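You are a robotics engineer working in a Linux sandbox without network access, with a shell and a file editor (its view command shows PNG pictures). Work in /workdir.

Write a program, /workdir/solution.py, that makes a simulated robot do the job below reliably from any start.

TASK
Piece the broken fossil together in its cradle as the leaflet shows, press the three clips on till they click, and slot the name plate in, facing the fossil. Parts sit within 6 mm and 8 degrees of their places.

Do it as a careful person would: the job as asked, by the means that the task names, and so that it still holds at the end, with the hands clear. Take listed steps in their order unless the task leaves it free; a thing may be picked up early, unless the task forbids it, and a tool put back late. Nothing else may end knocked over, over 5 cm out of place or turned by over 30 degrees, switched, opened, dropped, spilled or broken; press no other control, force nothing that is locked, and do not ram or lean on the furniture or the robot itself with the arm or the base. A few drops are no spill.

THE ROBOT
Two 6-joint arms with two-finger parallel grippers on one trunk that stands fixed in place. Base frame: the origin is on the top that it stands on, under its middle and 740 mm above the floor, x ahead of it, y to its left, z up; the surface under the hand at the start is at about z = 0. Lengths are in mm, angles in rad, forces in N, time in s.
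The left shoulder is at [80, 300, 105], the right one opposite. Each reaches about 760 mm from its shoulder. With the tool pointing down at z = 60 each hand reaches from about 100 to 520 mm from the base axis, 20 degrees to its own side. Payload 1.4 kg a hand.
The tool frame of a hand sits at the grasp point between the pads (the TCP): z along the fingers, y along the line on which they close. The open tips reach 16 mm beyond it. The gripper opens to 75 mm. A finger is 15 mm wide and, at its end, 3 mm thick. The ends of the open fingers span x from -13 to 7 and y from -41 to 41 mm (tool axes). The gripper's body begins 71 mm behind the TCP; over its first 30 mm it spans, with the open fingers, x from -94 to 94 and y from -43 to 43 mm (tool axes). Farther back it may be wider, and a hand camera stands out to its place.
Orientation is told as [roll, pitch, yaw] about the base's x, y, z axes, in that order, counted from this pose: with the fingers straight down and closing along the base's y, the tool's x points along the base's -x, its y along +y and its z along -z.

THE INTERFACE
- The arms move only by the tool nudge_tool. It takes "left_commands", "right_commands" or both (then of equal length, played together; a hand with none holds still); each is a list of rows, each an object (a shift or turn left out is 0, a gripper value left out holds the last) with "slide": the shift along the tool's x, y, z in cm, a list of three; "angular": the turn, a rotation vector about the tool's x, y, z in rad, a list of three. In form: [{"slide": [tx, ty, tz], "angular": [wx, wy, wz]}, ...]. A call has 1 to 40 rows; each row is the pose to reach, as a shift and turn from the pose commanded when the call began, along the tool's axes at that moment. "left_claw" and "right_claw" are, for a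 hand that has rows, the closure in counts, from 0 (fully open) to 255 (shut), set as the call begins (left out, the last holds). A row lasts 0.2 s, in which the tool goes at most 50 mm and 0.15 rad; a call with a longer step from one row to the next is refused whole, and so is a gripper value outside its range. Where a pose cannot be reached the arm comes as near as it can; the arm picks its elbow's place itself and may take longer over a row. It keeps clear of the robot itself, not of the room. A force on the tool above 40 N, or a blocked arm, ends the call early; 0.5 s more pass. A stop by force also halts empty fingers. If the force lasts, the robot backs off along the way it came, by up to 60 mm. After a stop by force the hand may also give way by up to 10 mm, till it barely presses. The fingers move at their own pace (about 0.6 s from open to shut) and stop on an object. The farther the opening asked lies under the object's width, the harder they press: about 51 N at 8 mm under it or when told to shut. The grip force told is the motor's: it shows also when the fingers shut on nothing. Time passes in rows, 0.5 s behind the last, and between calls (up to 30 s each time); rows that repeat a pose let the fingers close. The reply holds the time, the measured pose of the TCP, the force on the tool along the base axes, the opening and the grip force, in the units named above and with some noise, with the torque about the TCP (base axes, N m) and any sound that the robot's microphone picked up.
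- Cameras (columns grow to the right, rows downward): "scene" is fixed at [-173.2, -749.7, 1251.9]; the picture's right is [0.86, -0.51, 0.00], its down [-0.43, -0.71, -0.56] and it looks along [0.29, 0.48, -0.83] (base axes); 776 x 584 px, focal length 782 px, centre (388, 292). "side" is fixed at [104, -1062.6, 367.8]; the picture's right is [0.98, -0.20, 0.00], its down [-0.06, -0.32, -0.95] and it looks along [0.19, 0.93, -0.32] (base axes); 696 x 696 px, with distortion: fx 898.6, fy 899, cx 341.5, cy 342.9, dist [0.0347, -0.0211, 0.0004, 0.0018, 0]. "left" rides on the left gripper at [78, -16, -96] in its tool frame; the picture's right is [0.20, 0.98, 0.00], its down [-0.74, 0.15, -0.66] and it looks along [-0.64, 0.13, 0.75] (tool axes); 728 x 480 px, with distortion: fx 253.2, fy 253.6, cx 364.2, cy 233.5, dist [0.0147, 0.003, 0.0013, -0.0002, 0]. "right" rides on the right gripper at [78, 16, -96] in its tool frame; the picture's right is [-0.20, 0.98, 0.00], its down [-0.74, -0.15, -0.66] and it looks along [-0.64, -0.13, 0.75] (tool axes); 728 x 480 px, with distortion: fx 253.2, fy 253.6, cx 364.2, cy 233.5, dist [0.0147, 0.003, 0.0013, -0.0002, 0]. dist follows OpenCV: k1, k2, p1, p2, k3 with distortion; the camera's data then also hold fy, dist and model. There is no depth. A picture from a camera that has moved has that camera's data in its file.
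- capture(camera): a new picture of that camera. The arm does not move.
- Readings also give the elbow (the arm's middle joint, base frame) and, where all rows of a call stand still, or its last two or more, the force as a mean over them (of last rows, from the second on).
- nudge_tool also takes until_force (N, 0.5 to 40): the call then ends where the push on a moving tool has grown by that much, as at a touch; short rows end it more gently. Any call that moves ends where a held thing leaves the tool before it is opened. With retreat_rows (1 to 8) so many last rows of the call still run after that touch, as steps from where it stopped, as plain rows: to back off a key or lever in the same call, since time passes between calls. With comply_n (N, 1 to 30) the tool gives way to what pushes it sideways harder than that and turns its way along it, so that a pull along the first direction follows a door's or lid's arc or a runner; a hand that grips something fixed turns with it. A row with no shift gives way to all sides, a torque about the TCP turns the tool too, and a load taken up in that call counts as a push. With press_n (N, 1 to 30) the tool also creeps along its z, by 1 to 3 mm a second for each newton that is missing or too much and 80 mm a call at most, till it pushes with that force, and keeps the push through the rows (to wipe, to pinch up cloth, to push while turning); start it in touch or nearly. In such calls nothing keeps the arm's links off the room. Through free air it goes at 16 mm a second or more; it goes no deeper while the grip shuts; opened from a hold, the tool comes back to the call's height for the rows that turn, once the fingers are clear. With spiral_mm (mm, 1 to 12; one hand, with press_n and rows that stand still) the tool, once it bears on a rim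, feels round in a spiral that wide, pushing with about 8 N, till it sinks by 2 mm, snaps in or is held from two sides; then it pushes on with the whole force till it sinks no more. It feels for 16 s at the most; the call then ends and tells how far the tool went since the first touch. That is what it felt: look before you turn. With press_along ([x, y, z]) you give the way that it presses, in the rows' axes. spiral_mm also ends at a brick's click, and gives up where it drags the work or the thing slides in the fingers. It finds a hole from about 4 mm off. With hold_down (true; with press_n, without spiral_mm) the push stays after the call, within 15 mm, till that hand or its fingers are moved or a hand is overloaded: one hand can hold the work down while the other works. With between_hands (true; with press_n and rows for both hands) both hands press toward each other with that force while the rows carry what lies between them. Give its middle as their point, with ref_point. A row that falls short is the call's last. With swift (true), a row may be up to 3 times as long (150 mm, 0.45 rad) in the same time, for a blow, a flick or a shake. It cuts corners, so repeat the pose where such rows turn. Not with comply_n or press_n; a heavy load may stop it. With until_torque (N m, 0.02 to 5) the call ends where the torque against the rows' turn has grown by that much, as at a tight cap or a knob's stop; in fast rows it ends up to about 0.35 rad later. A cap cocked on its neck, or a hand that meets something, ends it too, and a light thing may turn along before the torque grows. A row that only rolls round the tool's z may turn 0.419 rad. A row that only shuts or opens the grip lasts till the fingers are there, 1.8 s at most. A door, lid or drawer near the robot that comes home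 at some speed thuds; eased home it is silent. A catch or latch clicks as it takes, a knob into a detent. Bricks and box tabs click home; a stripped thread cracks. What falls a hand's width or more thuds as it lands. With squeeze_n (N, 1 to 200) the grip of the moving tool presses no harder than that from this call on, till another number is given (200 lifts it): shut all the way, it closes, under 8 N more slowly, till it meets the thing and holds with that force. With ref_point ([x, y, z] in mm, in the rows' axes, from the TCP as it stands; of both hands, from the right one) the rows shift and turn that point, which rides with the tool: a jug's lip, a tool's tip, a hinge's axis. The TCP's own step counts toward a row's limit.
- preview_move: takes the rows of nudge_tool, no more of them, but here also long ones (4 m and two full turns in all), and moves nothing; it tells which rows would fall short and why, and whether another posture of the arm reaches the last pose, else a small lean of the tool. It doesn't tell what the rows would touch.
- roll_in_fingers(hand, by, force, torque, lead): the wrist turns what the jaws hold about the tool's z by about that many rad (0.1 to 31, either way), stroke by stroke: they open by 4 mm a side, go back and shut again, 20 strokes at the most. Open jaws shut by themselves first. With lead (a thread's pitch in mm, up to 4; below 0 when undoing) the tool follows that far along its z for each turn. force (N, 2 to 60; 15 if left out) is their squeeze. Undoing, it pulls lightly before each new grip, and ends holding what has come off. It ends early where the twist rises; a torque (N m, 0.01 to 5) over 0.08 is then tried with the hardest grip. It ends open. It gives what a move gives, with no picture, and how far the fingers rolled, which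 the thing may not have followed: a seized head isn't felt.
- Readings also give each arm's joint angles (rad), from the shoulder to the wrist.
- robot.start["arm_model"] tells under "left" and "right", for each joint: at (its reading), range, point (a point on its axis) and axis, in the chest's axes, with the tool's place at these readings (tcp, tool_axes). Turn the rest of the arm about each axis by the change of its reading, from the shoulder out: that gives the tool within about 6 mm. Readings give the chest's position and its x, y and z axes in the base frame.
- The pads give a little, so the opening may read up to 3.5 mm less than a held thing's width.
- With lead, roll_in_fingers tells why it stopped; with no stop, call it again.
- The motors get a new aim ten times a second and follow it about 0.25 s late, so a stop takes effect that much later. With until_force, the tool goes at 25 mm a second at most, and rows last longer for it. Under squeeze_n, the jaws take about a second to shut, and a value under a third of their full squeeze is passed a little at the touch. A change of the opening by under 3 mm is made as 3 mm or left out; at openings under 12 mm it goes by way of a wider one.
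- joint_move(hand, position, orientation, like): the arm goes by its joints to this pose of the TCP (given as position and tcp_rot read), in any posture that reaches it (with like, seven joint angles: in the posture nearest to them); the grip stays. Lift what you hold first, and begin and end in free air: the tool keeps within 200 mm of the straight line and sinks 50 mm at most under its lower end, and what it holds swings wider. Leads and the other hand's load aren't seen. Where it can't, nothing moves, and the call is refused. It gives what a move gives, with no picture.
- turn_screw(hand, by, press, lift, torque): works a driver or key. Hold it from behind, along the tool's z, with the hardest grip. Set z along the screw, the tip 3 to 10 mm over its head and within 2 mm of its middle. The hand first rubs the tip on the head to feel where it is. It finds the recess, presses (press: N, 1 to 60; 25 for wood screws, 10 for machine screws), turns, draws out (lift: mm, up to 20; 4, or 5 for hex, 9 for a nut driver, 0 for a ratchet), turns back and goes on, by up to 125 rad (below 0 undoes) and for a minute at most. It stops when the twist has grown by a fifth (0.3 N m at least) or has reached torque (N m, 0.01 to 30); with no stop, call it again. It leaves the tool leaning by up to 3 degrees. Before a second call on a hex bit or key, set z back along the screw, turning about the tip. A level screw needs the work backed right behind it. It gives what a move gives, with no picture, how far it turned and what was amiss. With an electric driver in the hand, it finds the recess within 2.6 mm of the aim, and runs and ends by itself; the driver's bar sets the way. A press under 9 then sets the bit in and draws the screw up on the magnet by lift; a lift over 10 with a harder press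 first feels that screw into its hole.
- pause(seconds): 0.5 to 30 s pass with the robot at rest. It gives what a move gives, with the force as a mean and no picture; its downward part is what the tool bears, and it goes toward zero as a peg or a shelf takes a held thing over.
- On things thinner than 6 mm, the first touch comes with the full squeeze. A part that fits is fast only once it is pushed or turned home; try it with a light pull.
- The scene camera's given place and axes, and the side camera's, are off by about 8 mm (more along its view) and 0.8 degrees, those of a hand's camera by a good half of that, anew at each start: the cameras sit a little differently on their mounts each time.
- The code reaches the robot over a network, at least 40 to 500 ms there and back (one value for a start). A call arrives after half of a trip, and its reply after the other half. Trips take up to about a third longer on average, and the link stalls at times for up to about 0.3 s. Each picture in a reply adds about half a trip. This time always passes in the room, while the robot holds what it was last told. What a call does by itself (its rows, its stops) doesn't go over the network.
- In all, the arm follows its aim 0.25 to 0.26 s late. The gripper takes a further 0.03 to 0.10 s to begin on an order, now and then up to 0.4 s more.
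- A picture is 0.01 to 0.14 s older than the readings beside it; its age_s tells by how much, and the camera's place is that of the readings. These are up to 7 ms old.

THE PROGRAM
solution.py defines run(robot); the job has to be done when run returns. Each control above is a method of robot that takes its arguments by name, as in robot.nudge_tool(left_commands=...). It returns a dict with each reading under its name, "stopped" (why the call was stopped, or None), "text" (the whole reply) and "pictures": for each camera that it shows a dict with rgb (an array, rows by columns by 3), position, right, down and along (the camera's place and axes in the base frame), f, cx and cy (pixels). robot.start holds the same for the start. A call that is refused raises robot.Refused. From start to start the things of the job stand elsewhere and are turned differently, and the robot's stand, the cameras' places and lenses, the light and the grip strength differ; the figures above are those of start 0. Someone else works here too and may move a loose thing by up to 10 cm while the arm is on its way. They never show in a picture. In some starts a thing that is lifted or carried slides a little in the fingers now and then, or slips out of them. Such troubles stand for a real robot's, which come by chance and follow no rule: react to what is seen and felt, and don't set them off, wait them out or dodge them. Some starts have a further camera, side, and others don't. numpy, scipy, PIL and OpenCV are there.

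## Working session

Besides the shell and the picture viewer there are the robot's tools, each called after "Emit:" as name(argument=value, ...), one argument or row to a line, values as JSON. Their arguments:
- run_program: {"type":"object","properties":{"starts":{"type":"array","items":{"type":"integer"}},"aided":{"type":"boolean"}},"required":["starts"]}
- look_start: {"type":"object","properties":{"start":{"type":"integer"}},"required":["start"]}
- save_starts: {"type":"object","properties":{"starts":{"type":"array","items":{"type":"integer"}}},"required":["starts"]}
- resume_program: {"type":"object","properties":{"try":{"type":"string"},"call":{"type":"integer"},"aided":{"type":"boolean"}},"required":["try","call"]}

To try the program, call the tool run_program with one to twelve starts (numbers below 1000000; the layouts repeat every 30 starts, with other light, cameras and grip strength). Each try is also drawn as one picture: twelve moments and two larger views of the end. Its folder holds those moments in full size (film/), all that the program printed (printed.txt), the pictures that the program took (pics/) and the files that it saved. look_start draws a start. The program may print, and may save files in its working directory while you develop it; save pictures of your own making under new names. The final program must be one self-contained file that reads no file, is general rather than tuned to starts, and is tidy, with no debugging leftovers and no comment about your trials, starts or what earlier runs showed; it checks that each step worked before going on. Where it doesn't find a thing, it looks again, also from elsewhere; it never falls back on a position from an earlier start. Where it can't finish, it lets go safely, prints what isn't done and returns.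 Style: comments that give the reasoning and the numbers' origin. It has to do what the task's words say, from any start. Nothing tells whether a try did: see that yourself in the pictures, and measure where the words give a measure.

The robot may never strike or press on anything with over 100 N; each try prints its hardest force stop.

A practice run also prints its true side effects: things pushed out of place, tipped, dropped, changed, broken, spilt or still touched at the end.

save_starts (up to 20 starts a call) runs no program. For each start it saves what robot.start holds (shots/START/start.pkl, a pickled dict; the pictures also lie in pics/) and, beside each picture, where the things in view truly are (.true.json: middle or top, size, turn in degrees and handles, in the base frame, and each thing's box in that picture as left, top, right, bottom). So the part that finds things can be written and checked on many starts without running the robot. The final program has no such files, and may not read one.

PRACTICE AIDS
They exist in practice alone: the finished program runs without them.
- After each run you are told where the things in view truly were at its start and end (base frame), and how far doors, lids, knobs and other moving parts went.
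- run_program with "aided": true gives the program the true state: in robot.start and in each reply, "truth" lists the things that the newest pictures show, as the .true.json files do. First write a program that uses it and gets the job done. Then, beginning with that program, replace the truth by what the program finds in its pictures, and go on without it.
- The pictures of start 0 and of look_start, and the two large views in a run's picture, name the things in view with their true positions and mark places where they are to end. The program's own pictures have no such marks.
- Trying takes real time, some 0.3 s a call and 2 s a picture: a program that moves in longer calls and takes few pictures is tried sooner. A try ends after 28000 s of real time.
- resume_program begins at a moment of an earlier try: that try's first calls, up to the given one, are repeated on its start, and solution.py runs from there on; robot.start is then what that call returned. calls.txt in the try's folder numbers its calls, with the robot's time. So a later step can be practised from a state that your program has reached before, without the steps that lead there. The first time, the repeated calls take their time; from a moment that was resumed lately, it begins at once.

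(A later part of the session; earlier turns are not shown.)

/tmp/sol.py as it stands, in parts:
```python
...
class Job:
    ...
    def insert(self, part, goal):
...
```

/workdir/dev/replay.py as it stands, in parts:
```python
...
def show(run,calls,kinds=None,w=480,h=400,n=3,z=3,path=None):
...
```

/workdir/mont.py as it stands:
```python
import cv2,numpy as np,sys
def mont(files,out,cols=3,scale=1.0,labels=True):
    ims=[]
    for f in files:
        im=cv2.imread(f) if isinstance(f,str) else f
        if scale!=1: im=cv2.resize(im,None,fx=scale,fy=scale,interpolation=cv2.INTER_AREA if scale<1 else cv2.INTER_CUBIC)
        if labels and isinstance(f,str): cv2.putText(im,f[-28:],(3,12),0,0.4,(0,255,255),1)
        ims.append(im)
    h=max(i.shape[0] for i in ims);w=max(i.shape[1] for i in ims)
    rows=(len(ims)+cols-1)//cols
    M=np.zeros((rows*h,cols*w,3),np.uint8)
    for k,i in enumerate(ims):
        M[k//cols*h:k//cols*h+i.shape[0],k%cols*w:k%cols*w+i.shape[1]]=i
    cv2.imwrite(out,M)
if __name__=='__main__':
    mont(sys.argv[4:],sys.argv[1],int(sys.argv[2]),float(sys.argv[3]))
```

```bash
cd /workdir && cat src/h_job.py
```

```text
# -------------------------------------------------------------------------------------- the job

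# Tool poses (x, y, z, yaw, pitch) of the right hand, mirrored for the left, whose pictures cover the table.
# The wrist turns widely between them, which tells the joints' errors apart.
SURVEY = [(250, -360, 140, 0, 0.1), (320, -360, 150, 0.4, 0), (300, -370, 150, 1.3, 0.4), (270, -350, 150, 2.0, 0.4),
          (360, -90, 120, 0.4, 0), (310, -90, 150, -1.0, 0.2), (320, -50, 150, -1.4, 0.2), (290, -200, 150, -1.6, 0.4)]
LOOKOUTS = [np.array([x, y, 10.0]) for x in (180, 360) for y in range(-560, 461, 170)]
PUSHED = spread((0.002, 0.002, 0.05), (5, 5, 0.3))  # how a board or the cradle may have been shifted
SETTLED = spread(0.05, 2)  # how a part may move as it is let go
# Where a part is aimed, one hop after another, till it drops into its guide: a sunflower spiral 3 mm wide.
AIMS = [np.zeros(2)] + [0.65 * math.sqrt(k) * rz(2.4 * k - 0.8)[:2, 0] for k in range(22)]
# In their places the pieces keep 1 mm from each other and from the trough's ends, so there are only 10 mm to
# spare. To leave room for the last piece, the others go this far toward the wide end: well within the task's 6 mm.
GAP, CLOSE_UP = 1.0, 2.0
ENTRY = {"piece": TROUGH_DEPTH, "clip": STUD_HEIGHT, "plate": SLOT_DEPTH}  # how deep each kind goes into its guide
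SUNK = {"piece": 3, "clip": 5, "plate": 5}  # a part that comes down lower than this over its place has found the guide
IN_GUIDE = spread((0.01, 0.01, 0.02), (1.2, 0.6, 0.3))  # the play that a part has there


class Job:
    def __init__(self, robot):
        scene = self.scene = Scene(robot.start)
        self.planner = Planner(scene)
        self.motion = Motion(robot, scene, self.planner)
        self.first_views = [View(arm, robot.start["pictures"][arm.name], scene.readings) for arm in scene.arms]
        # The places in the cradle's frame, in the leaflet's order. The pieces lie on 0.3 mm of felt.
        self.places = {scene.pieces[k]: shift(PIECE_X[k], TROUGH_Y, DECK + 0.3) for k in reversed(range(9))}
        self.places.update({clip: shift(x, TROUGH_Y, DECK) for clip, x in zip(scene.clips, STUDS_X)})
        self.places[scene.plate] = shift(0, SLOT_Y, DECK)
        self.setbacks = 0  # how many steps in a row have failed
        self.unplanned = collections.Counter()  # how often no way was found for a part
        self.checked = False  # whether the finished fossil has been looked over

    # Looking

    def look_at(self, place, axis=None, choice=0):
        """A view of a place from above, by an arm that holds something if there is one. None if out of reach."""
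        arms = [arm for arm in self.scene.arms if self.scene.held(arm)] or self.scene.arms
        options = self.planner.viewpoints(place, arms, axis)
        if not options:
            return None
        arm, posture = options[min(3 * choice, len(options) - 1)]
        self.motion.go(arm, posture, self.planner.far_edge(place), None if self.scene.held(arm) else 0)
        view = self.motion.look(arm)
        self.follow_ground(view, place)
        return view

    def find_in(self, views):
        """Looks in the views for all that is not found."""
        scene = self.scene
        scene.find_ground(views)
        if scene.plate.T is None:
            scene.find_plate(views)
        scene.search(views, "piece")
        scene.search(views, "clip")

    def survey(self):
        """Gets to know the arms and the table from scratch."""
        scene, views = self.scene, []
        scene.forget_all()
        for view in scene.replay(self.first_views):
            scene.see_fingers(view)
        for arm, (x, y, z, yaw, pitch) in itertools.product(scene.arms, SURVEY):
            T = pose(rz(-yaw * arm.side) @ ry(pitch) @ DOWN, (x, -y * arm.side, z))
            with contextlib.suppress(Setback):  # what a missed view would have shown is looked for later
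                self.motion.go(arm, joint_angles(arm.side, T), opening=0)
            views.append(self.motion.look(arm))
            scene.note_tint(views[-1])
        self.find_in(views)
        scene.search(views, "piece", thorough=True)

    def search_at(self, part, place, again=True):
        """Looks at a place from up to three sides, for a part that may have fallen over there."""
        views, axis = [], None
        for _ in range(3):
            view = self.look_at(place, axis)
            if view is not None:
                views.append(view)
                self.find_in([view])
                axis = rz(np.pi / 3) @ (view.arm.where()[:3, 0] if axis is None else axis)
            if part.T is not None or not views:
                return
        self.scene.search_fallen(views, part, place)
        if part.T is None and part.kind == "piece":
            self.scene.search(views, "piece", thorough=True)
        elif part.T is not None and again and abs(part.middle() - place)[:2].max() > 55:
            place = np.r_[part.middle()[:2], 10]  # at the edge of the search, a mere corner of it may have matched
            part.lose()
            self.search_at(part, place, False)

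    def find(self, thing):
        """Looks about for a thing: where it was last seen, then ever farther off, then from other sides."""
        scene, views, start = self.scene, [], np.array([300, -450.0, 10])
        if thing.last_seen is not None:
            start = np.r_[apply(thing.last_seen, thing.shape.centre)[:2], 10]
            if thing in scene.parts:
                self.search_at(thing, start)
        for choice in range(2):
            for place in sorted(LOOKOUTS, key=lambda p: np.linalg.norm(p - start)):
                if thing.T is not None:
                    return
                view = self.look_at(place, None, choice)
                if view is not None:
                    views.append(view)
                    self.find_in([view])
            # Another piece may have been taken for this one: let them all be told apart anew.
            if thing.T is None and thing.kind == "piece":
                for piece in scene.loose("piece"):
                    piece.lose()
                scene.search(views, "piece", thorough=True)
            for place in scene.unexplained(views, thing) if thing in scene.parts else []:
                if thing.T is None:
                    self.search_at(thing, place)
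        if thing.T is None:
            raise LookupError(f"the {thing.name} is nowhere to be seen")

    def follow_ground(self, view, place):
        """Measures the cradle and the boards about a place, which also keeps the arm's errors known there."""
        for thing in [self.scene.cradle, *self.scene.boards]:
            if thing.T is not None and thing.shape.distance(apply(inv(thing.T), place[None]), 90) < 90:
                if self.scene.follow(view, thing, PUSHED) is False:
                    self.scene.forget(thing)

    def follow_around(self, view, place, but):
        """Measures all that lies about a place, so that the fingers keep clear of it."""
        self.follow_ground(view, place)
        for part in self.scene.loose("piece") + self.scene.loose("clip"):
            if part is not but and part.T is not None and np.linalg.norm(part.middle() - place) < 120:
                if self.scene.follow(view, part, SETTLED) is False:
                    part.lose()
        self.find_in([view])

    def see_held(self, view, part):
        """A part can slide and turn between the pads, but only in their plane. False if it clearly does not show."""
        to_part = adjoint(inv(part.T))
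        slid = to_part @ spread((0.002, 0.15, 0.002), (5, 0.05, 5)) @ to_part.T
        part.loosen(slid / 400)
        seen = self.scene.follow(view, part, slid, SHADED) or self.scene.follow(view, part, 9 * slid, SHADED)
        return seen is not False

    def follow_held(self, view, part):
        if not self.see_held(view, part):
            raise Setback(f"the {part.name} does not show between the fingers")

    # Handling

    def posture(self, arm, T, height, lean, pivot=None):
        posture = raised(arm, T, height, lean, pivot)
        if posture is None:
            raise Setback("out of reach")
        return posture[0]

    def hover(self, arm, T, lean, opening=None):
        """Travels to above a tool pose."""
        posture = self.planner.above(arm, T, lean, self.planner.outline(arm))
        if posture is None:
            raise Setback("out of reach")
        self.motion.go(arm, posture[0], self.planner.far_edge(T[:3, 3]), opening)

    def grasp(self, arm, part, grip):
        """Shuts the fingers on a part. The pads centre it and turn its faces parallel to them."""
        self.motion.shut(arm, part)
        if grip.final:
            caught = max(grip.width - 6, 0.2) < arm.opening < grip.width + 4
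        else:  # a fallen part may lie otherwise than it seemed; any hold will do that has nothing fixed in it
            pinch = hand_shape(max(0, round(arm.opening) - 4), arm.side)
            caught = (arm.opening > max(min(part.shape.high - part.shape.low) - 6, 0.2)
                      and self.planner.gaps(pinch, shift(0, 0, 4) @ arm.where(), part)[0] > -0.5)
        if not caught:
            self.motion.open(arm, grip.width + PLAYS[1])
            raise Setback(f"the fingers do not close on the {part.name}")
        pads = shift(0, 0, TIP - 4)
        T = inv(arm.where() @ pads) @ part.where()
        T = pose(turn(np.cross(T[:3, :3] @ grip.G[:3, 1], (0, 1, 0)))) @ T
        T = shift(0, -(T @ grip.G)[1, 3], 0) @ T
        S = spread((0.02, 0.025, 0.02), (1, 0.4, 0.8)) * (1 if grip.final else 4)
        part.put(pads @ T, adjoint(inv(T)) @ S @ adjoint(inv(T)).T, arm)
        part.grip = grip._replace(width=arm.opening + 1.5)

    def release(self, arm, part):
        """Takes the strain off the arm first, so that it does not spring against the part as the fingers open."""
        with contextlib.suppress(Setback):
            self.motion.move(arm, [arm.joints], 6)
        if part.parent is arm:
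            part.hand_to(None)
        for _ in range(3):  # a stop by force halts the fingers, too
            with contextlib.suppress(Setback):
                return self.motion.open(arm, max(part.grip.width + PLAYS[1], 16))

    def pick(self, part, hold):
        scene, arm, grip = self.scene, hold.arm, hold.grip
        self.hover(arm, part.where() @ grip.G, LEAN_TAKING, hold.opening)
        view = self.motion.look(arm)
        scene.see_fingers(view)
        self.follow_around(view, part.middle(), part)
        if part.T is None or not scene.confirm(view, part):
            part.lose()
            self.find_in([view])
            raise Setback(f"the {part.name} is not where it was")
        hold = self.planner.hold(arm, part, part.where(), grip, LEAN_TAKING, PLAYS)
        if hold is None:
            raise Setback(f"no room for the fingers at the {part.name}")
        over = 7 + apply(part.where(), part.shape.corners)[:, 2].max() - self.planner.lowest(arm, part.where() @ grip.G)
        self.motion.settle(arm, self.posture(arm, part.where() @ grip.G, over, LEAN_TAKING), 15,
                           **self.motion.claw(arm, hold.opening))
        view = self.motion.look(arm)
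        self.follow_ground(view, part.middle())
        # In its stand the plate cannot have settled, and a free fit would take the stand's edges for its own.
        if part.T is None or not scene.follow(view, part, None if part.parent else SETTLED, SHADED):
            raise Setback(f"the {part.name} is not under the fingers")
        self.motion.settle(arm, self.posture(arm, part.where() @ grip.G, 0, LEAN_TAKING + 0.04), 7)
        if part.kind == "plate" and not grip.final:  # it lies flat and is thin: the tips must touch the ground
            self.motion.move(arm, [self.posture(arm, part.where() @ grip.G, -4, LEAN_TAKING + 0.04)], 3)
        self.grasp(arm, part, grip)
        self.motion.rise(arm)
        self.follow_held(self.motion.look(arm), part)

    def set_down(self, part, T):
        """Puts a held part on the ground. Unless it is upright and in plain view, it has to be found again."""
        arm = part.parent
        self.hover(arm, T @ inv(part.T), 0.04)
        view = self.motion.look(arm)
        self.see_held(view, part)
        self.follow_around(view, T[:3, 3], part)
        if min(self.planner.gaps(part.shape, shift(0, 0, 4) @ T, part)) < 1:
            self.planner.blocked.append(T[:3, 3])
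            raise Setback("the place for setting down is not free")
        self.motion.settle(arm, self.posture(arm, T @ inv(part.T), 8, 0.04, T[:3, 3]), 15)
        view = self.motion.look(arm)
        known = self.see_held(view, part) and T[2, 2] > 0.999
        self.follow_ground(view, T[:3, 3])
        self.lower(part, T)
        if known and part.T is not None:
            part.put(*self.scene.resting(part, pose(T[:3, :3], part.T[:3, 3]), 0.05, 2))
        else:
            part.lose()

    def lower(self, part, T):
        """Brings a part down till the ground bears it, and lets go."""
        arm = part.parent
        self.motion.move(arm, [self.posture(arm, T @ inv(part.T), -3, 0.04, T[:3, 3])], 4)
        self.release(arm, part)
        self.motion.rise(arm)

    def put_aside(self, part):
        step = self.planner.next_step(part, [])
        if step is None:
            raise LookupError(f"there is no room to set down the {part.name}")
        self.set_down(part, step.T)

    def pass_over(self, part, step):
        scene, motion, giver, (taker, grip) = self.scene, self.motion, part.parent, step.taker[:2]
        motion.go(giver, self.posture(giver, step.T @ inv(part.T), 0, 0.1))
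        self.follow_held(motion.look(giver), part)
        motion.travel(taker, self.posture(taker, part.where() @ grip.G @ shift(0, 0, -50), 0, 0.1),
                      opening=grip.width + PLAYS[0])
        leaving = taker
        try:
            for back in (18, 0):
                if not scene.follow(motion.look(taker), part, SETTLED, SHADED):
                    raise Setback(f"the other hand does not see the {part.name}")
                motion.settle(taker, self.posture(taker, part.where() @ grip.G @ shift(0, 0, -back), 0, 0.04), 8)
            opening = part.grip.width + PLAYS[0]
            self.grasp(taker, part, grip)
            leaving = giver
            motion.open(giver, opening)
        finally:
            motion.move(leaving, [self.posture(leaving, leaving.where() @ shift(0, 0, -50), 0, 0.2)], 12)
        self.follow_held(motion.look(taker), part)

    # Putting the parts in

    def offset(self, part, place):
        """The part's turn and shift from a place in the cradle. A clip is the same either way round."""
        T = inv(self.scene.cradle.T) @ part.where()
        return change(place @ pose(rz(np.pi * (part.kind == "clip" and T[0, 0] * place[0, 0] < 0))), T)

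    def is_home(self, part):
        """Down in its guide (a part on a rim is 5 mm up or more), and within the task's 6 mm and 8 degrees."""
        x = self.offset(part, self.places[part])
        return np.linalg.norm(x[:3]) < 0.11 and np.linalg.norm(x[3:5]) < 5.5 and x[5] < 2.8

    def watch(self, part):
        """Measures the cradle from the hand that holds a part, and checks the pieces next to that part's place.
        The part itself is measured only from high up: lower down, its guide's edges would be taken for its own."""
        scene, view = self.scene, self.motion.look(part.parent)
        if self.offset(part, self.places[part])[5] > 35:
            self.follow_held(view, part)
        if not scene.follow(view, scene.cradle, PUSHED):
            scene.forget(scene.cradle)
            raise Setback("the cradle is not where it was")
        for piece in scene.pieces:
            if piece.done and part.kind == "piece" and abs(self.places[piece] - self.places[part]).max() < 40:
                if scene.shows(view, piece) is False:
                    piece.done = False
                    raise Setback(f"the {piece.name} does not show in its place")

    def free_span(self, piece):
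        """How far from its place a piece can go along the trough: toward the narrow end, and the wide one."""
        k, pieces, span = self.scene.pieces.index(piece), self.scene.pieces, []
        for j in (k - 1, k + 1):
            if j in (-1, 9):
                span.append((j - k) * GAP)
            else:
                span.append(pieces[j].T[0, 3] - PIECE_X[j] + (j - k) * GAP if pieces[j].done else (j - k) * 10)
        return span

    def aim(self, part, place, height, aside=(0, 0)):
        """The posture that holds a part over a place in the cradle."""
        T = self.scene.cradle.T @ place @ shift(*aside, 0)
        return self.posture(part.parent, T @ inv(part.T), height, LEAN_PLACING[part.kind], T[:3, 3])

    def enter(self, part, place):
        """Gets a part into its guide. The arm is too soft to drag it over the rim, so it hops."""
        entry, trim = ENTRY[part.kind], np.zeros(2)
        for k, aim in enumerate(AIMS):
            lift = max(self.offset(part, place)[5], entry) + 5 if k else entry + 4
            self.motion.move(part.parent, [self.aim(part, place, h, aim + trim) for h in (lift, lift, -2, -2)], 4)
            if part.kind == "clip" and self.motion.clicked:  # an easy one needs no more than the hop
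                return
            if k % 4 == 1 or self.offset(part, place)[5] < SUNK[part.kind]:
                self.watch(part)
            x = self.offset(part, place)
            if self.holds_fast(part, place, x[5] < SUNK[part.kind]):
                return
            if part.kind == "clip" and not SUNK["clip"] <= x[5] < entry + 2.5:
                self.mend_depth(part, entry + 0.5 - x[5])
            trim += 0.5 * np.clip(aim - x[3:5], -2, 2)
        raise Setback(f"the {part.name} does not go in")

    def holds_fast(self, part, place, sunk):
        """Is a part in after a hop? A piece is when it has sunk, a clip when it snaps, the plate when it feels so."""
        if part.kind == "plate":
            return self.seat(part, place)
        return sunk and (part.kind == "piece" or self.press_on(part, place))

    def mend_depth(self, clip, rise):
        """A clip that does not snap stands on its studs, whatever height the pictures gave. What one camera
        tells poorly is distance, so the error is mended along the line of sight."""
        sight = clip.middle() - clip.parent.camera()[0][:3, 3]
        clip.T = inv(clip.parent.where()) @ shift(*sight * rise / sight[2]) @ clip.where()

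    def approach(self, part, place, height):
        self.motion.settle(part.parent, self.aim(part, place, height), 10)
        self.watch(part)
        if self.offset(part, place)[5] > height + 4:
            raise Setback(f"something is in the {part.name}'s way")

    def lay_in(self, piece, place):
        """A piece goes down 4 mm short of its wider neighbour, and is then slid up to it."""
        k = self.scene.pieces.index(piece)
        for height in (27, TROUGH_DEPTH + 4):  # over the other pieces, then over the rim
            low, high = self.free_span(piece)
            along = max(high - 4, (low + high) / 2) if k else high - 4
            self.approach(piece, place @ shift(along, 0, 0), height)
        along = max(along, min(low + 2.5, high))
        self.enter(piece, place @ shift(along, 0, 0))
        # Friction holds the soft arm back, so its aim moves on by what is missing.
        aim = goal = min(CLOSE_UP, (9 - k) * GAP) if k else along
        for _ in range(6):
            if self.offset(piece, place)[3] < goal - 0.5:
                self.motion.move(piece.parent, [self.aim(piece, place, 1, (aim, 0))], 3, shake=True)
                aim += min(goal - self.offset(piece, place)[3], 3)
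        # One side may have climbed the rim on the way. That tilts a piece by about 9 degrees and yet hardly shows
        # in a picture, so it is felt for: under 3 N the piece comes down, unless the 5 mm rim bears it.
        posture = self.aim(piece, place, 0, self.offset(piece, place)[3:5])
        self.motion.press(piece.parent, posture, piece.middle(), -3 * UP, 3)
        if self.offset(piece, place)[5] > 2:
            raise Setback(f"the {piece.name} has climbed the rim")

    def seat(self, plate, place):
        """Slides the plate to and fro along the slot with 3 N and presses it down after each slide: its lower
        corner finds the slot and then the slot's end, where the other corner drops in too. Once it is in, play
        and the arm's give let it slide some 5 mm; on the rim or beside the slot it goes over twice as far."""
        arm, along, stops = plate.parent, self.scene.cradle.T[:3, 0], [np.inf]
        point = apply(self.scene.cradle.T, place[:3, 3])
        for way in (1, -1, 1, -1):
            self.motion.press(arm, self.aim(plate, place, self.offset(plate, place)[5]), point, 3 * way * along)
            stops.append(self.offset(plate, place)[3])
            self.motion.press(arm, self.aim(plate, place, 0, (stops[-1], 0)), point, -3 * UP)
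            if abs(stops[-1] - stops[-2]) < 8.5:
                return True
        return False

    def press_on(self, clip, place):
        """A clip takes 5 to 25 N. The push grows till it is heard to snap."""
        arm, motion, posture = clip.parent, self.motion, self.aim(clip, place, 0)
        try:
            for force in (10, 18, 26, 33):
                motion.press(arm, posture, apply(arm.tool_at(posture), (0, 0, 12)), -force * UP, 10)
                if motion.clicked:
                    break
        finally:
            motion.move(arm, [posture], 15)
        return motion.clicked

    def push_in(self, part, place):
        """Puts a clip on its studs or the plate in its slot. Once a clip has snapped it is home, whatever else
        went wrong, and must be let go: lifted again, it would take the cradle along."""
        self.motion.clicked = False
        try:
            for height in (12, 4):
                self.approach(part, place, ENTRY[part.kind] + height)
            self.enter(part, place)
        except Setback:
            if part.kind != "clip" or not self.motion.clicked:
                raise

    def insert(self, part, goal):
        scene, motion, arm = self.scene, self.motion, part.parent
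        place = inv(scene.cradle.T) @ goal
        self.hover(arm, goal @ inv(part.T), LEAN_PLACING[part.kind])
        self.watch(part)
        if part.kind == "piece":
            self.lay_in(part, place)
            place = place @ shift(self.offset(part, place)[3], 0, 0)
        else:
            self.push_in(part, place)
        self.release(arm, part)
        part.put(place, IN_GUIDE, scene.cradle)
        part.done = part.kind == "clip"  # the click tells more than a picture could
        motion.rise(arm)
        if part.kind == "piece":
            view = motion.look(arm)
            self.follow_ground(view, part.middle())
            part.done = part.T is not None and bool(scene.shows(view, part)) and self.is_home(part)

    def inspect(self, parts):
        """Looks at pieces in the cradle from across the trough, which shows best how they lie. Only those that
        do not show as expected are measured anew, as the lines on neighbouring pieces can mislead a free fit.
        The plate is measured aslant from both sides: from above, a corner that hangs on an end does not show.
        Parts that are not home count as loose again."""
        scene, doubts = self.scene, {part: [] for part in parts}
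        for choice, part in itertools.product(range(2), parts):
            cradle, view = scene.cradle.T, None
            if part is scene.plate:
                view = self.look_at(apply(cradle, (0, SLOT_Y + (-95, 95)[choice], 10)), cradle[:3, 0])
            elif part in doubts:
                view = self.look_at(part.middle(), cradle[:3, 1], choice)
            if scene.cradle.T is None:
                raise Setback("the cradle is not where it was")
            for other in list(doubts if view is not None else []):
                if np.linalg.norm(other.middle() - part.middle()) < 80:
                    doubts[other].append(view)
                    if other.kind == "piece" and scene.shows(view, other):
                        del doubts[other]
        for part in parts:
            seen = [scene.follow(view, part, 4 * SETTLED) for view in scene.replay(doubts.get(part, []))]
            if False in seen and not any(seen):
                part.lose()
            else:
                part.done = self.is_home(part)
                part.hand_to(scene.cradle if part.done else None)

    # The whole

    def carry_on(self, part):
        """Picks a part up or brings it on by one step. Each step is planned from what is known now."""
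        goal = self.scene.cradle.T @ self.places[part]
        step = self.planner.next_step(part, [goal] + [goal @ pose(rz(np.pi))] * (part.kind == "clip"))
        if step is None:
            self.unplanned[part] += 1
            if self.unplanned[part] > 2 or isinstance(part.parent, Arm):
                raise LookupError(f"no arm can bring the {part.name} to its place")
            part.lose()
            raise Setback(f"no grip fits the {part.name} as it was seen")
        lying_at = None if isinstance(part.parent, Arm) else part.where()[:3, 3]
        try:
            if lying_at is not None:
                self.pick(part, step.hold)
            elif step.kind == "home":
                self.insert(part, step.T)
            else:
                self.planner.shun(part, step.hold)  # so that it is not taken the same way again
                if step.kind == "down":
                    self.set_down(part, step.T)
                else:
                    self.pass_over(part, step)
        except Setback:
            self.planner.shun(part, step.hold, lying_at)
            raise

    def advance(self, part):
        """Does the next thing that the first unfinished part calls for."""
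        scene = self.scene
        held = next(filter(None, map(scene.held, scene.arms)), None)
        if scene.cradle.T is None:
            self.find(scene.cradle)
        elif part.kind != "clip" and part.parent is scene.cradle:
            self.inspect([part])
        elif held is not None and (held is not part or self.setbacks > 2):
            self.put_aside(held)
        elif part.T is None:
            self.find(part)
        elif part.kind != "clip" and held is None and self.is_home(part):
            self.inspect([part])
        elif part.kind != "piece" and not self.checked:  # once the clips are on, no piece can be mended
            self.inspect(scene.pieces[::-1])
            self.checked = all(piece.done for piece in scene.pieces)
        else:
            self.carry_on(part)

    def work(self):
        steps, failed = collections.Counter(), collections.Counter()
        self.survey()
        while not all(part.done for part in self.places):
            part = next(part for part in self.places if not part.done)
            steps[part] += 1
            if steps[part] > 45:  # a part takes 2 to 4 steps, and about 7 more after a fall
                raise LookupError(f"the {part.name} could not be put in")
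            try:
                self.advance(part)
                self.setbacks = 0
            except (Setback, np.linalg.LinAlgError) as setback:
                print(f"Trying again: {setback}.")
                self.setbacks += 1
                failed[part] += 1
                if failed[part] % 6 == 0:
                    self.survey()

    def wind_up(self, arm):
        """Sets down what a hand still holds, at a free place or else where it is, and draws the hand back."""
        for attempt in range(4):
            with contextlib.suppress(Setback, LookupError):
                part = self.scene.held(arm)
                if part is not None and attempt < 2:
                    self.put_aside(part)
                elif part is not None:
                    self.lower(part, self.scene.resting(part, part.where(), 0, 0)[0])
                return self.motion.park(arm)

    def run(self):
        try:
            self.work()
        except LookupError as trouble:
            print(f"Stopping: {trouble}.")
        for arm in sorted(self.scene.arms, key=lambda a: self.scene.held(a) is None):
            self.wind_up(arm)
        left = [part.name for part in self.places if not part.done]
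        print("Not done: " + ", ".join(left) if left else "The fossil is mounted.")


def run(robot):
    Job(robot).run()
```

```bash
cd /workdir && ls runs | tail -12 && cat dev/replay.py && cat tq && grep -n "Trying\|Stopping" runs/034_start96/printed.txt | head -20
```

```text
031_start123
031_start124
031_start125
032_start120
032_start122
032_start96
033_start117
033_start120
033_start96
034_start115
034_start120
034_start96
"""Replays a run with its own solution.py, and keeps a record of every fit that follow/confirm made."""
import sys,glob,pickle,importlib.util,copy,os,numpy as np,cv2
sys.path[:0]=['/workdir/dev','/workdir']
from mont import mont
np.set_printoptions(precision=2,suppress=True,linewidth=170)
def module(path):
    sp=importlib.util.spec_from_file_location('runsol',path);m=importlib.util.module_from_spec(sp);sp.loader.exec_module(m);return m
class Done(BaseException): pass
class Fake:
    class Refused(Exception): pass
    def __init__(s,run,upto=1e9):
        s.start,s.rec=pickle.load(open(f'{run}/rec.pkl','rb'));s.log=[];s.upto=upto
        for k,p in s.start['pictures'].items(): p['rgb']=cv2.imread(f'{run}/pics/000_{k}.png')[:,:,::-1].copy()
        files=iter(sorted((f for f in glob.glob(f'{run}/pics/*.png') if '/000_' not in f),key=lambda f:int(f.split('/')[-1].split('_')[0])))
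        for n,kw,r in s.rec:
            for k,p in r['pictures'].items(): p['file']=next(files,None)
    def __getattr__(s,name):
        def call(**kw):
            if len(s.log)>=min(len(s.rec),s.upto): raise Done
            n,k,r=s.rec[len(s.log)];s.log.append((n,k,r))
            assert n==name,(len(s.log),n,name)
            for p in r['pictures'].values(): s.file=p['file']
            return {**r,'pictures':{c:{**p,'rgb':cv2.imread(p['file'])[:,:,::-1].copy()} for c,p in r['pictures'].items()}}
        return call
def replay(run,upto=1e9,hook=None,path=None):
    m=module(path or f'{run}/solution.py');robot=Fake(run,upto);job=m.Job(robot);m.print=lambda *a:None
    if hook: hook(m,job,robot)
    try: job.run()
    except (Done,TypeError) as e: pass
    return m,job,robot
def overlay(m,view,shape,T,others,col=(0,255,0),z=3,pad=25,also=None):
    im=cv2.resize(view.rgb[:,:,::-1],None,fx=z,fy=z,interpolation=cv2.INTER_CUBIC)
    o=m.Outline(view,shape,T,others)
    if len(o.uv):
        off,st=o.edges(2.5,1)
        for (u,v),d,s in zip(o.uv,off[:,0],st[:,0]): cv2.circle(im,(int((u+.5)*z),int((v+.5)*z)),1,col if s>.3 and abs(d)<1 else (0,0,255),-1)
    c=view.pixels(m.apply(T,shape.centre));
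    return im,c*z
def crop(im,c,w,h):
    im=cv2.copyMakeBorder(im,h,h,w,w,0);x,y=int(c[0])+w,int(c[1])+h;return im[y-h//2:y+h//2,x-w//2:x+w//2].copy()
def label(im,t): cv2.putText(im,t,(4,14),0,.5,(255,255,255),3);cv2.putText(im,t,(4,14),0,.5,(0,0,0),1);return im
def grid(ims,n,f='/workdir/v/a.png'):
    ims=list(ims)+[np.zeros_like(ims[0])]*(-len(ims)%n)
    cv2.imwrite(f,np.vstack([np.hstack(ims[i:i+n]) for i in range(0,len(ims),n)]))
def show(run,calls,kinds=None,w=480,h=400,n=3,z=3,path=None):
    ims=[]
    def hook(m,job,robot):
        for name in ('follow','confirm'):
            def new(s,view,thing,*a,old=getattr(m.Scene,name)):
                r=old(s,view,thing,*a)
                if len(robot.log) in calls and (thing.kind in kinds if kinds else thing in s.parts) and thing.T is not None:
                    im,c=overlay(m,view,thing.shape,s.in_camera(view,thing)[0],s.around(view,thing),z=z)
                    if 0<c[0]<728*z and 0<c[1]<480*z: ims.append(label(crop(im,c,w,h),'%d %s %s'%(len(robot.log),thing.name[:8],r)))
                return r
            setattr(m.Scene,name,new)
    replay(run,max(calls),hook,path);grid(ims,n)
def whole(run,calls,kinds,box=(100,0,628,320),z=2,n=1,path=None):
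    ims={}
    def hook(m,job,robot):
        for name in ('follow','confirm'):
            def new(s,view,thing,*a,old=getattr(m.Scene,name)):
                r=old(s,view,thing,*a)
                if len(robot.log) in calls:
                    im=cv2.resize(view.rgb[:,:,::-1],None,fx=z,fy=z,interpolation=cv2.INTER_CUBIC)
                    for t in s.found():
                        if t.kind in kinds:
                            o=m.Outline(view,t.shape,s.in_camera(view,t)[0],s.around(view,t))
                            if len(o.uv):
                                off,st=o.edges(2.5,1)
                                for (u,v),d,q in zip(o.uv,off[:,0],st[:,0]): cv2.circle(im,(int((u+.5)*z),int((v+.5)*z)),1,(0,255,0) if q>.3 and abs(d)<1 else (0,0,255),-1)
                    ims[len(robot.log)]=label(im[box[1]*z:box[3]*z,box[0]*z:box[2]*z].copy(),str(len(robot.log)))
                return r
            setattr(m.Scene,name,new)
    replay(run,max(calls),hook,path);grid(list(ims.values()),n)
#!/bin/bash
# tq RUN FROM TO [extra pattern]: the main events only
awk -v a=${2:-0} -v b=${3:-99999} '$1>=a && $1<=b' runs/$1/trace.txt | grep -E "PRINT|FOUND|STEP|INSTALL|FIND|grasp${4:+|$4}" | sed -E "s/ from the wide end//; s/Trying again: //; s/'//g; s/daring/d/; s/ +/ /g" | cut -c1-${W:-120}
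1:47 Trying again: dropped far out.
3:91 Trying again: the piece 1 from the wide end is not where it was.
4:99 Trying again: the piece 1 from the wide end is not where it was.
5:107 Trying again: the piece 1 from the wide end is not where it was.
6:115 Trying again: the piece 1 from the wide end is not where it was.
7:123 Trying again: the piece 1 from the wide end is not where it was.
8:165 Trying again: the piece 1 from the wide end is not where it was.
9:173 Trying again: the piece 1 from the wide end is not where it was.
10:181 Trying again: the piece 1 from the wide end is not where it was.
11:189 Trying again: the piece 1 from the wide end is not where it was.
12:197 Trying again: the piece 1 from the wide end is not where it was.
13:205 Trying again: the piece 1 from the wide end is not where it was.
14:247 Trying again: the piece 1 from the wide end is not where it was.
15:255 Trying again: the piece 1 from the wide end is not where it was.
16:264 Trying again: the piece 1 from the wide end is not where it was.
17:272 Trying again: the piece 1 from the wide end is not where it was.
18:280 Trying again: the piece 1 from the wide end is not where it was.
19:288 Trying again: the piece 1 from the wide end is not where it was.
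20:330 Trying again: the piece 1 from the wide end is not where it was.
21:338 Trying again: the piece 1 from the wide end is not where it was.
```

```bash
cd /workdir && cat dev/trace.py && cat dev/fartest.py && cat dev/rec.py && cat src/d_state.py
```

```text
def _instrument(rec, echo=False):
    import time, builtins
    out = []
    f = lambda v, p=1: '[' + ' '.join('%.*f' % (p, x) for x in np.ravel(v)) + ']'
    def say(*a):
        line = '%3d ' % len(rec.log) + ' '.join(map(str, a)); out.append(line)
        if echo: builtins.print(line)
    globals()['print'] = lambda *a: (say('PRINT', *a), None if echo else builtins.print(len(rec.log), *a))
    def six(x): return f(np.degrees(x[:3])) + f(x[3:])
    def wrap(cls, name, before=None, after=None):
        if not hasattr(cls, name): return
        old = getattr(cls, name)
        def new(self, *a, **k):
            c = before(self, *a, **k) if before else None
            r = old(self, *a, **k)
            if after: after(self, c, r, *a, **k)
            return r
        setattr(cls, name, new)
    def inventory(job, *_):
        for t in [job.scene.cradle, *job.scene.boards, *job.scene.parts]:
            say('  ', t.name, 'MISSING' if t.T is None else f(t.middle(), 0) + ' yaw %.0f tilt %.0f' % (np.degrees(math.atan2(t.where()[1, 0], t.where()[0, 0])), np.degrees(math.acos(min(1, t.where()[2, 2])))))
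    wrap(Job, 'survey', after=inventory)
    wrap(Job, 'run', after=lambda j, *_: [say('END', p.name, p.done, six(j.offset(p, j.places[p])) if p.T is not None and j.scene.cradle.T is not None else None) for p in j.places] + [say('CPU', time.process_time())])
    now = {}
    def adv(j, p):
        if now.get('part') is not p: say('==== INSTALL', p.name, 't=%.0f' % next((r['time_s'] for n, k, r in rec.log[::-1] if 'time_s' in r), 0))
        now['part'] = p
    wrap(Job, 'advance', adv)
    wrap(Job, 'inspect', lambda j, p: say('==== INSPECT', len(p)))
    wrap(Job, 'search_at', lambda j, p, pl, *a: say('SEARCH AT', f(pl, 0)), lambda j, c, r, p, pl, *a: say('  FOUND', None if p.T is None else f(p.middle(), 0) + ' up ' + f(p.where()[2, :3], 2) + ' x ' + f(p.where()[:3, 0], 2)))
    wrap(Scene, 'search_fallen', lambda s, *a: time.process_time(), lambda s, c, r, *a: say('  FALLEN cpu %.0f' % (time.process_time() - c)))
    wrap(Job, 'find', lambda j, t, *a: say('FIND', t.name))
    wrap(Planner, 'next_step', None, lambda p, c, r, *a: say('STEP', r and (r.kind, r.hold.arm.name, '%.1f' % r.cost, f(r.hold.grip.G[:3, 2], 2), f(r.hold.grip.G[:3, 3]), f(r.T[:3, 3], 0), 'tilt %.0f' % np.degrees(math.acos(min(1, r.T[2, 2]))), 'daring', p.daring)))
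    for n in ('pick', 'set_down', 'pass_over', 'insert', 'press_on', 'put_aside'):
        wrap(Job, n, lambda j, p, *a, n=n: say(n.upper(), p.name))
    wrap(Job, 'grasp', lambda j, arm, p, g: change(p.where() @ g.G, arm.where()), lambda j, c, r, arm, p, g: say('  grasp off', six(c), 'width %.1f of %.1f' % (arm.opening, g.width)))
    wrap(Job, 'watch', None, lambda j, c, r, p: say('  OFFSET', six(j.offset(p, j.places[p]))))
    wrap(Job, 'is_home', None, lambda j, c, r, p: say('  HOME', p.name, r, six(j.offset(p, j.places[p]))))
    last = {}
    wrap(Scene, 'fit', None, lambda s, c, r, v, t, *a: last.setdefault('fits', []).append(r))
    def b(s, v, t, *a):
        last['fits'] = []; return s.in_camera(v, t)[0], t.T
    def a(s, c, r, v, t, *x):
        if len(rec.log) > 36 and t.kind != 'fingers':
            say('    see', t.name[:8], r, ' '.join('%.2f' % q.quality for q in last['fits']), 'L%d' % last['fits'][0].length, six(change(c[0], s.in_camera(v, t)[0])) if r else '', ('inhand ' + six(change(c[1], t.T))) if r and isinstance(t.parent, Arm) else '')
    wrap(Scene, 'follow', b, a); wrap(Scene, 'confirm', b, a)
    wrap(Scene, 'shows', b, lambda s, c, r, v, t: say('    shows', t.name[:8], r, '%.2f' % last['fits'][0].quality, 'L%d' % last['fits'][0].length, six(change(c[0], last['fits'][0].T))))
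    wrap(Job, 'seat', None, lambda j, c, r, *a: say('  SEAT', r))
    def sent(m, c, r, arm, postures, **k):
        r = rec.log[-1][2]
        extra = [l for l in r['text'].split('\n') if not l.startswith(('left_', 'right_', 'chest', 'taken time', 'time_s', 'left joints', 'right joints'))]
        if extra: say('    TEXT', extra)
    wrap(Motion, 'send', None, sent)
    wrap(Motion, 'settle', None, lambda m, c, r, arm, a, *x, **k: say('    settle miss', f(arm.where()[:3, 3] - arm.tool_at(a)[:3, 3]), f((arm.joints - a) * 1e3, 0)))
    wrap(Motion, 'press', None, lambda m, c, r, arm, a, pt, F, *x: say('    press', f(F), 'miss', f(arm.where()[:3, 3] - arm.tool_at(a)[:3, 3]), f(np.degrees(change(arm.tool_at(a), arm.where())[:3])), 'F', f(rec.log[-1][2][arm.name + '_contact_force']), 'spare %.2f' % spare_travel(arm.command)))
    wrap(Job, 'enter', lambda j, p, pl, *a: last.update(enter=(j, p, pl), n=0), lambda j, c, r, p, pl, *a: (say('  ENTERED', p.kind, last['n']), last.pop('enter')))
    def hop(m, c, r, arm, ps, *a, **k):
        if 'enter' in last and len(ps) == 4 and last['enter'][1].T is not None:
            j, p, pl = last['enter']; last['n'] += 1; say('    hop', six(j.offset(p, pl)), 'F', f(rec.log[-1][2][arm.name + '_contact_force']))
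    wrap(Motion, 'move', None, hop)
    wrap(Job, 'lay_in', None, lambda j, c, r, p, pl: say('    laid', six(j.offset(p, pl))))
    def slid(m, c, r, arm, ps, *a, **k):
        p = m.scene.held(arm)
        if a == (3,) and p is not None: say('    slide', f((inv(m.scene.cradle.T) @ p.where())[:3, 3] - (PIECE_X[m.scene.pieces.index(p)], TROUGH_Y, DECK + .3)))
    wrap(Motion, 'move', None, slid)
    wrap(Planner, 'route', None, lambda p, c, r, *a: len(r) > 1 and say('    via', len(r) - 1))
    return out


def _far_test():
    state, pick, advance, unexplained = {}, Job.pick, Job.advance, Scene.unexplained
    def new_pick(self, part, hold):
        before = part.where()
        pick(self, part, hold)
        if not state:
            state['part'] = part; arm = part.parent
            y = 380 if arm.side > 0 else -520
            a = joint_angles(arm.side, pose(ry(-1.45) @ DOWN, (510, y, 140)))
            self.motion.move(arm, [joint_angles(arm.side, pose(DOWN, (380, y, 130))), a], 25)
            self.motion.move(arm, [joint_angles(arm.side, pose(ry(-1.45) @ DOWN, (510, y, 112)))], 10)
            part.lose(); part.last_seen = before
            self.motion.open(arm, 75)
            self.motion.move(arm, [a, joint_angles(arm.side, pose(DOWN, (380, y, 150)))], 25)
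            raise Setback('dropped far out')
    def new_advance(self, part):
        if state and state['part'].done: raise LookupError('test over')
        advance(self, part)
    def new_unexplained(self, views, part):
        known, limit = self.small_things(), self.far_limit(part)
        spots = [s for v in self.replay(views) for s in self.blobs(v, self.colour_map(v, part.kind, known))]
        far = [(int(sum(np.linalg.norm(s - o) < 8 for o in spots)), s[:2].round().astype(int).tolist()) for s in spots if s[0] >= limit]
        r = unexplained(self, views, part)
        print('VIEWS', len(views), 'limit %.0f' % limit, 'far', len(far), sorted(far, reverse=True)[:7], '->', [p[:2].round().astype(int).tolist() for p in r])
        return r
    Job.pick, Job.advance, Scene.unexplained = new_pick, new_advance, new_unexplained
_far_test()


class _Recorder:
    def __init__(s, robot):
        s._r, s.start, s.Refused, s.log = robot, robot.start, robot.Refused, []

    @staticmethod
    def _slim(r):
        return {**r, 'pictures': {k: {a: b for a, b in p.items() if a != 'rgb'} for k, p in r.get('pictures', {}).items()}}

    def __getattr__(s, name):
        def call(**kw):
            r = getattr(s._r, name)(**kw)
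            s.log.append((name, kw, s._slim(r)))
            return r
        return call


_run = run


def run(robot):
    import pickle, time
    rec = _Recorder(robot)
    out = _instrument(rec)
    try:
        _run(rec)
    finally:
        open('trace.txt', 'w').write('\n'.join(out))
        pickle.dump((rec._slim(rec.start), rec.log), open('rec.pkl', 'wb'))


# ---------------------------------------------------------------------------- what is known

class Filter:
    """One Kalman filter over the errors of both arms and the poses of all things."""

    def __init__(self):
        self.P, self.members = np.zeros((0, 0)), []

    def add(self, member, deviations):
        n = len(self.P)
        self.P = np.pad(self.P, (0, len(deviations)))
        self.P[n:, n:] = np.diag(np.square(deviations))
        self.members.append(member)
        return slice(n, len(self.P))

    def reset(self, slot, S):
        self.P[slot, :] = self.P[:, slot] = 0
        self.P[slot, slot] = S

    def correct(self, x):
        for member in self.members:
            member.correct(x[member.slot])


class Arm:
    """An arm's readings, and the errors that part them from the truth: six each for the joints' zeros,
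    their sag (rad per N m), the foot's pose, a rest that changes with the posture, and the camera's mount."""

    # The means are the sag that this kind of arm shows under its own weight; the deviations
    # add up to the few millimetres and 2 to 6 degrees that the arms are specified with.
    MEAN = np.r_[0, 0, 0.024, 0, 0, 0, 0, 0.001, -0.002, 0.011, 0.016, 0.017, 0, -0.018, np.zeros(16)]
    DEVIATION = np.r_[0.045, 0.015, 0.018, 0.055, 0.045, 0.045, 1e-4, 0.002, 0.003, 0.006, 0.01, 0.02,
                      0.007, 0.007, 0.02, 3, 3, 3, [0.003] * 3, [0.8] * 3, [0.005] * 3, 2.6, 2.6, 5]

    def __init__(self, name, start, kalman):
        self.name, self.side, self.kalman = name, SIDES[name], kalman
        self.errors, self.slot = self.MEAN.copy(), kalman.add(self, self.DEVIATION)
        tool, self.opening = self.reading(start)
        self.mount = inv(tool) @ camera_pose(start["pictures"][name])
        self.joints = self.command = joint_angles(self.side, tool)

    def forget(self):
        self.errors = self.MEAN.copy()
        self.kalman.reset(self.slot, np.diag(self.DEVIATION ** 2))

    def reading(self, reply):
        roll, pitch, yaw = reply[self.name + "_tcp_rot"]
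        return pose(rz(yaw) @ ry(pitch) @ rx(roll) @ DOWN, reply[self.name + "_position"]), reply[self.name + "_width"]

    def take(self, tool, opening):
        """What is known of a posture's own error fades over about a radian of joint travel, and a little
        with any move or touch."""
        joints = joint_angles(self.side, tool)
        travel = np.linalg.norm(joints - self.joints)
        kept = math.exp(-2 * travel ** 2 - travel / 3 - min(3 * travel, 0.03))
        rest, P = slice(self.slot.start + 18, self.slot.start + 24), self.kalman.P
        self.errors[18:24] *= kept
        P[rest, :] *= kept
        P[:, rest] *= kept
        P[rest, rest] += (1 - kept ** 2) * np.diag(self.DEVIATION[18:24] ** 2)
        self.joints, self.opening = joints, opening

    def correct(self, x):
        self.errors += x

    def placed(self):
        """The tool's true pose, and how it changes with the filter's state."""
        e, torques = self.errors, weight_torques(*linkage(self.side, self.joints))
        T, points, axes = linkage(self.side, self.joints + e[:6] + e[6:12] * torques)
        by_joint = jacobian(T, points, axes)
        T = delta(e[12:18]) @ T @ delta(e[18:24])
        J = np.zeros((6, len(self.kalman.P)))
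        J[:, self.slot] = np.hstack([by_joint, by_joint * torques, adjoint(inv(T)), np.eye(6), np.zeros((6, 6))])
        return T, J

    def where(self):
        return self.tool_at(self.joints)

    def on_tool(self):
        """The camera's pose in the tool's frame."""
        return self.mount @ delta(self.errors[24:])

    def camera(self):
        T, J = self.placed()
        J = adjoint(inv(self.on_tool())) @ J
        J[:, self.slot.stop - 6:self.slot.stop] += np.eye(6)
        return T @ self.on_tool(), J

    def solve(self, T, margin):
        """The joint readings at which the tool truly has the pose T; None unless `margin` within their ranges."""
        e = self.errors
        true = joint_angles(self.side, inv(delta(e[12:18])) @ T @ inv(delta(e[18:24])))
        a = true - e[:6]
        if spare_travel(a) < margin - 0.06:
            return None
        for _ in range(2):
            a = true - e[:6] - e[6:12] * weight_torques(*linkage(self.side, a))
        return a if spare_travel(a) >= margin else None

    def tool_at(self, a):
        """The tool's true pose at the joint readings a."""
        e = self.errors
        true = a + e[:6] + e[6:12] * weight_torques(*linkage(self.side, a))
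        return delta(e[12:18]) @ linkage(self.side, true)[0] @ delta(e[18:24])


class Thing:
    """Its pose T is None while it is not found, and counts from its parent: an arm that holds it,
    a thing that it sits in, or None for the table."""

    def __init__(self, kalman, name, kind, shape):
        self.kalman, self.name, self.kind, self.shape = kalman, name, kind, shape
        self.slot = kalman.add(self, np.ones(6))
        self.T = self.parent = self.grip = self.last_seen = None
        self.done = False

    def put(self, T, S=np.eye(6), parent=None):
        self.T, self.parent = T, parent
        self.kalman.reset(self.slot, S)

    def lose(self):
        if self.T is not None:
            self.last_seen = self.where()
        self.put(None)
        self.done = False

    def loosen(self, S):
        self.kalman.P[self.slot, self.slot] += S

    def correct(self, x):
        if self.T is not None and x.any():
            self.T = self.T @ delta(x)

    def placed(self):
        if self.parent is None:
            T, J = self.T, np.zeros((6, len(self.kalman.P)))
        else:
            T, J = self.parent.placed()
            T, J = T @ self.T, adjoint(inv(self.T)) @ J
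        J[:, self.slot] += np.eye(6)
        return T, J

    def where(self):
        return self.T if self.parent is None else self.parent.where() @ self.T

    def middle(self):
        return apply(self.where(), self.shape.centre)

    def hand_to(self, parent):
        """Lets it ride with another parent from now on, keeping what is known of its pose."""
        T, J = self.placed()
        if parent is not None:
            base, by_parent = parent.placed()
            T = inv(base) @ T
            J = J - adjoint(inv(T)) @ by_parent
        P = self.kalman.P
        P[self.slot, :] = J @ P
        P[:, self.slot] = P @ J.T
        self.T, self.parent = T, parent
```

```bash
cd /workdir && ./tr 034_start96 47 100 | cut -c1-170 | head -90
```

```text
 47 PRINT Trying again: dropped far out.
 47 FIND piece 1 from the wide end
 47 SEARCH AT [301 222 10]
 53   FALLEN cpu 38
 53   FOUND None
 82     see piece 8  True 0.71 L309 [0.0 -0.1 0.0][0.6 -0.1 0.2] 
 82     see piece 8  None 0.00 L0  
 82     see piece 3  True 0.75 L629 [-0.4 -1.0 0.3][0.8 0.5 0.7] 
 82     see piece 5  True 0.67 L626 [-0.9 -0.6 -0.1][-3.7 -1.6 1.6] 
 82     see piece 5  True 0.72 L350 [-0.1 0.3 -0.0][-0.4 0.0 -0.6] 
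 82     see piece 7  True 0.76 L534 [0.2 0.1 0.2][-1.3 -0.5 0.1] 
 82     see piece 7  True 0.67 L223 [-0.0 0.0 -0.0][-0.4 -0.2 0.3] 
 82     see piece 4  True 0.80 L366 [-0.0 -0.1 0.1][1.9 0.0 -0.2] 
 82     see piece 4  None 0.00 L0  
 82     see piece 4  None 0.00 L0  
 82     see piece 2  True 0.83 L513 [-0.1 0.1 -0.2][0.9 1.1 0.0] 
 82     see piece 2  True 0.81 L252 [0.0 -0.1 -0.1][1.7 0.8 0.0] 
 82     see piece 2  None 0.00 L23  
 82     see piece 2  None 0.00 L0  
 82     see piece 6  None 0.73 L73  
 82     see piece 6  None 0.00 L0  
 82     see piece 6  None 0.00 L0  
 82     see piece 9  True 0.66 L516 [-0.1 0.2 -0.2][-1.2 -0.2 0.1] 
 82     see piece 9  None 0.00 L0  
 82     see piece 9  None 0.00 L0  
 82 PRINT VIEWS 14 limit 476 far 14 [(2, [504, 176]), (2, [503, 188]), (2, [502, 172]), (2, [500, 185]), (2, [485, -45]), (2, [479, -47]), (1, [569, -58])] -> [[447, 377]
 82 SEARCH AT [447 377 11]
 85     see board None 0.74 L244  
 89   FOUND [458 379 10] up [-0.00 -0.00 1.00] x [1.00 0.09 -0.00]
 89   HOME piece 1 from the wide end False [-0.0 -0.0 -171.4][-247.1 -481.1 -25.9]
 89 STEP ('home', 'left', '0.9', '[0.00 0.00 -1.00]', '[1.1 0.0 23.5]', '[182 -85 26]', 'tilt 0', 'daring', 0)
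 89 PICK piece 1 from the wide end
 91     see board None 0.77 L390  
 91     see piece 1  False 0.30 L590  
 91 PRINT Trying again: the piece 1 from the wide end is not where it was.
 91 FIND piece 1 from the wide end
 91 SEARCH AT [458 379 10]
 93     see board None 0.71 L198  
 97   FOUND [459 380 11] up [0.05 0.06 1.00] x [0.99 0.12 0.05]
 97   HOME piece 1 from the wide end False [-4.2 -5.3 -169.2][-248.2 -482.2 -25.3]
 97 STEP ('home', 'left', '1.4', '[0.15 0.00 -0.99]', '[-1.3 0.0 24.3]', '[182 -85 26]', 'tilt 0', 'daring', 0)
 97 PICK piece 1 from the wide end
 99     see board None 0.83 L391  
 99     see piece 1  False 0.23 L615  
 99 PRINT Trying again: the piece 1 from the wide end is not where it was.
 99 FIND piece 1 from the wide end
 99 SEARCH AT [459 380 10]
```

```bash
cd /workdir && ls runs/034_start96/pics | sed -n 30,60p | tr '\n' ' '; cat > t97.py <<'E'
import sys; sys.path.insert(0,'dev')
from replay import *
show('runs/034_start96',[85,87,89,91,93,95,97,99],kinds=['piece'],w=400,h=330,n=3)
E
timeout 560 python t97.py; echo done
```

```text
029_right.png 031_right.json 031_right.png 034_right.json 034_right.png 036_right.json 036_right.png 039_right.json 039_right.png 041_right.json 041_right.png 045_left.json 045_left.png 048_left.json 048_left.png 053_left.json 053_left.png 061_left.json 061_left.png 063_left.json 063_left.png 066_left.json 066_left.png 069_left.json 069_left.png 071_left.json 071_left.png 073_left.json 073_left.png 076_left.json 076_left.png done
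```

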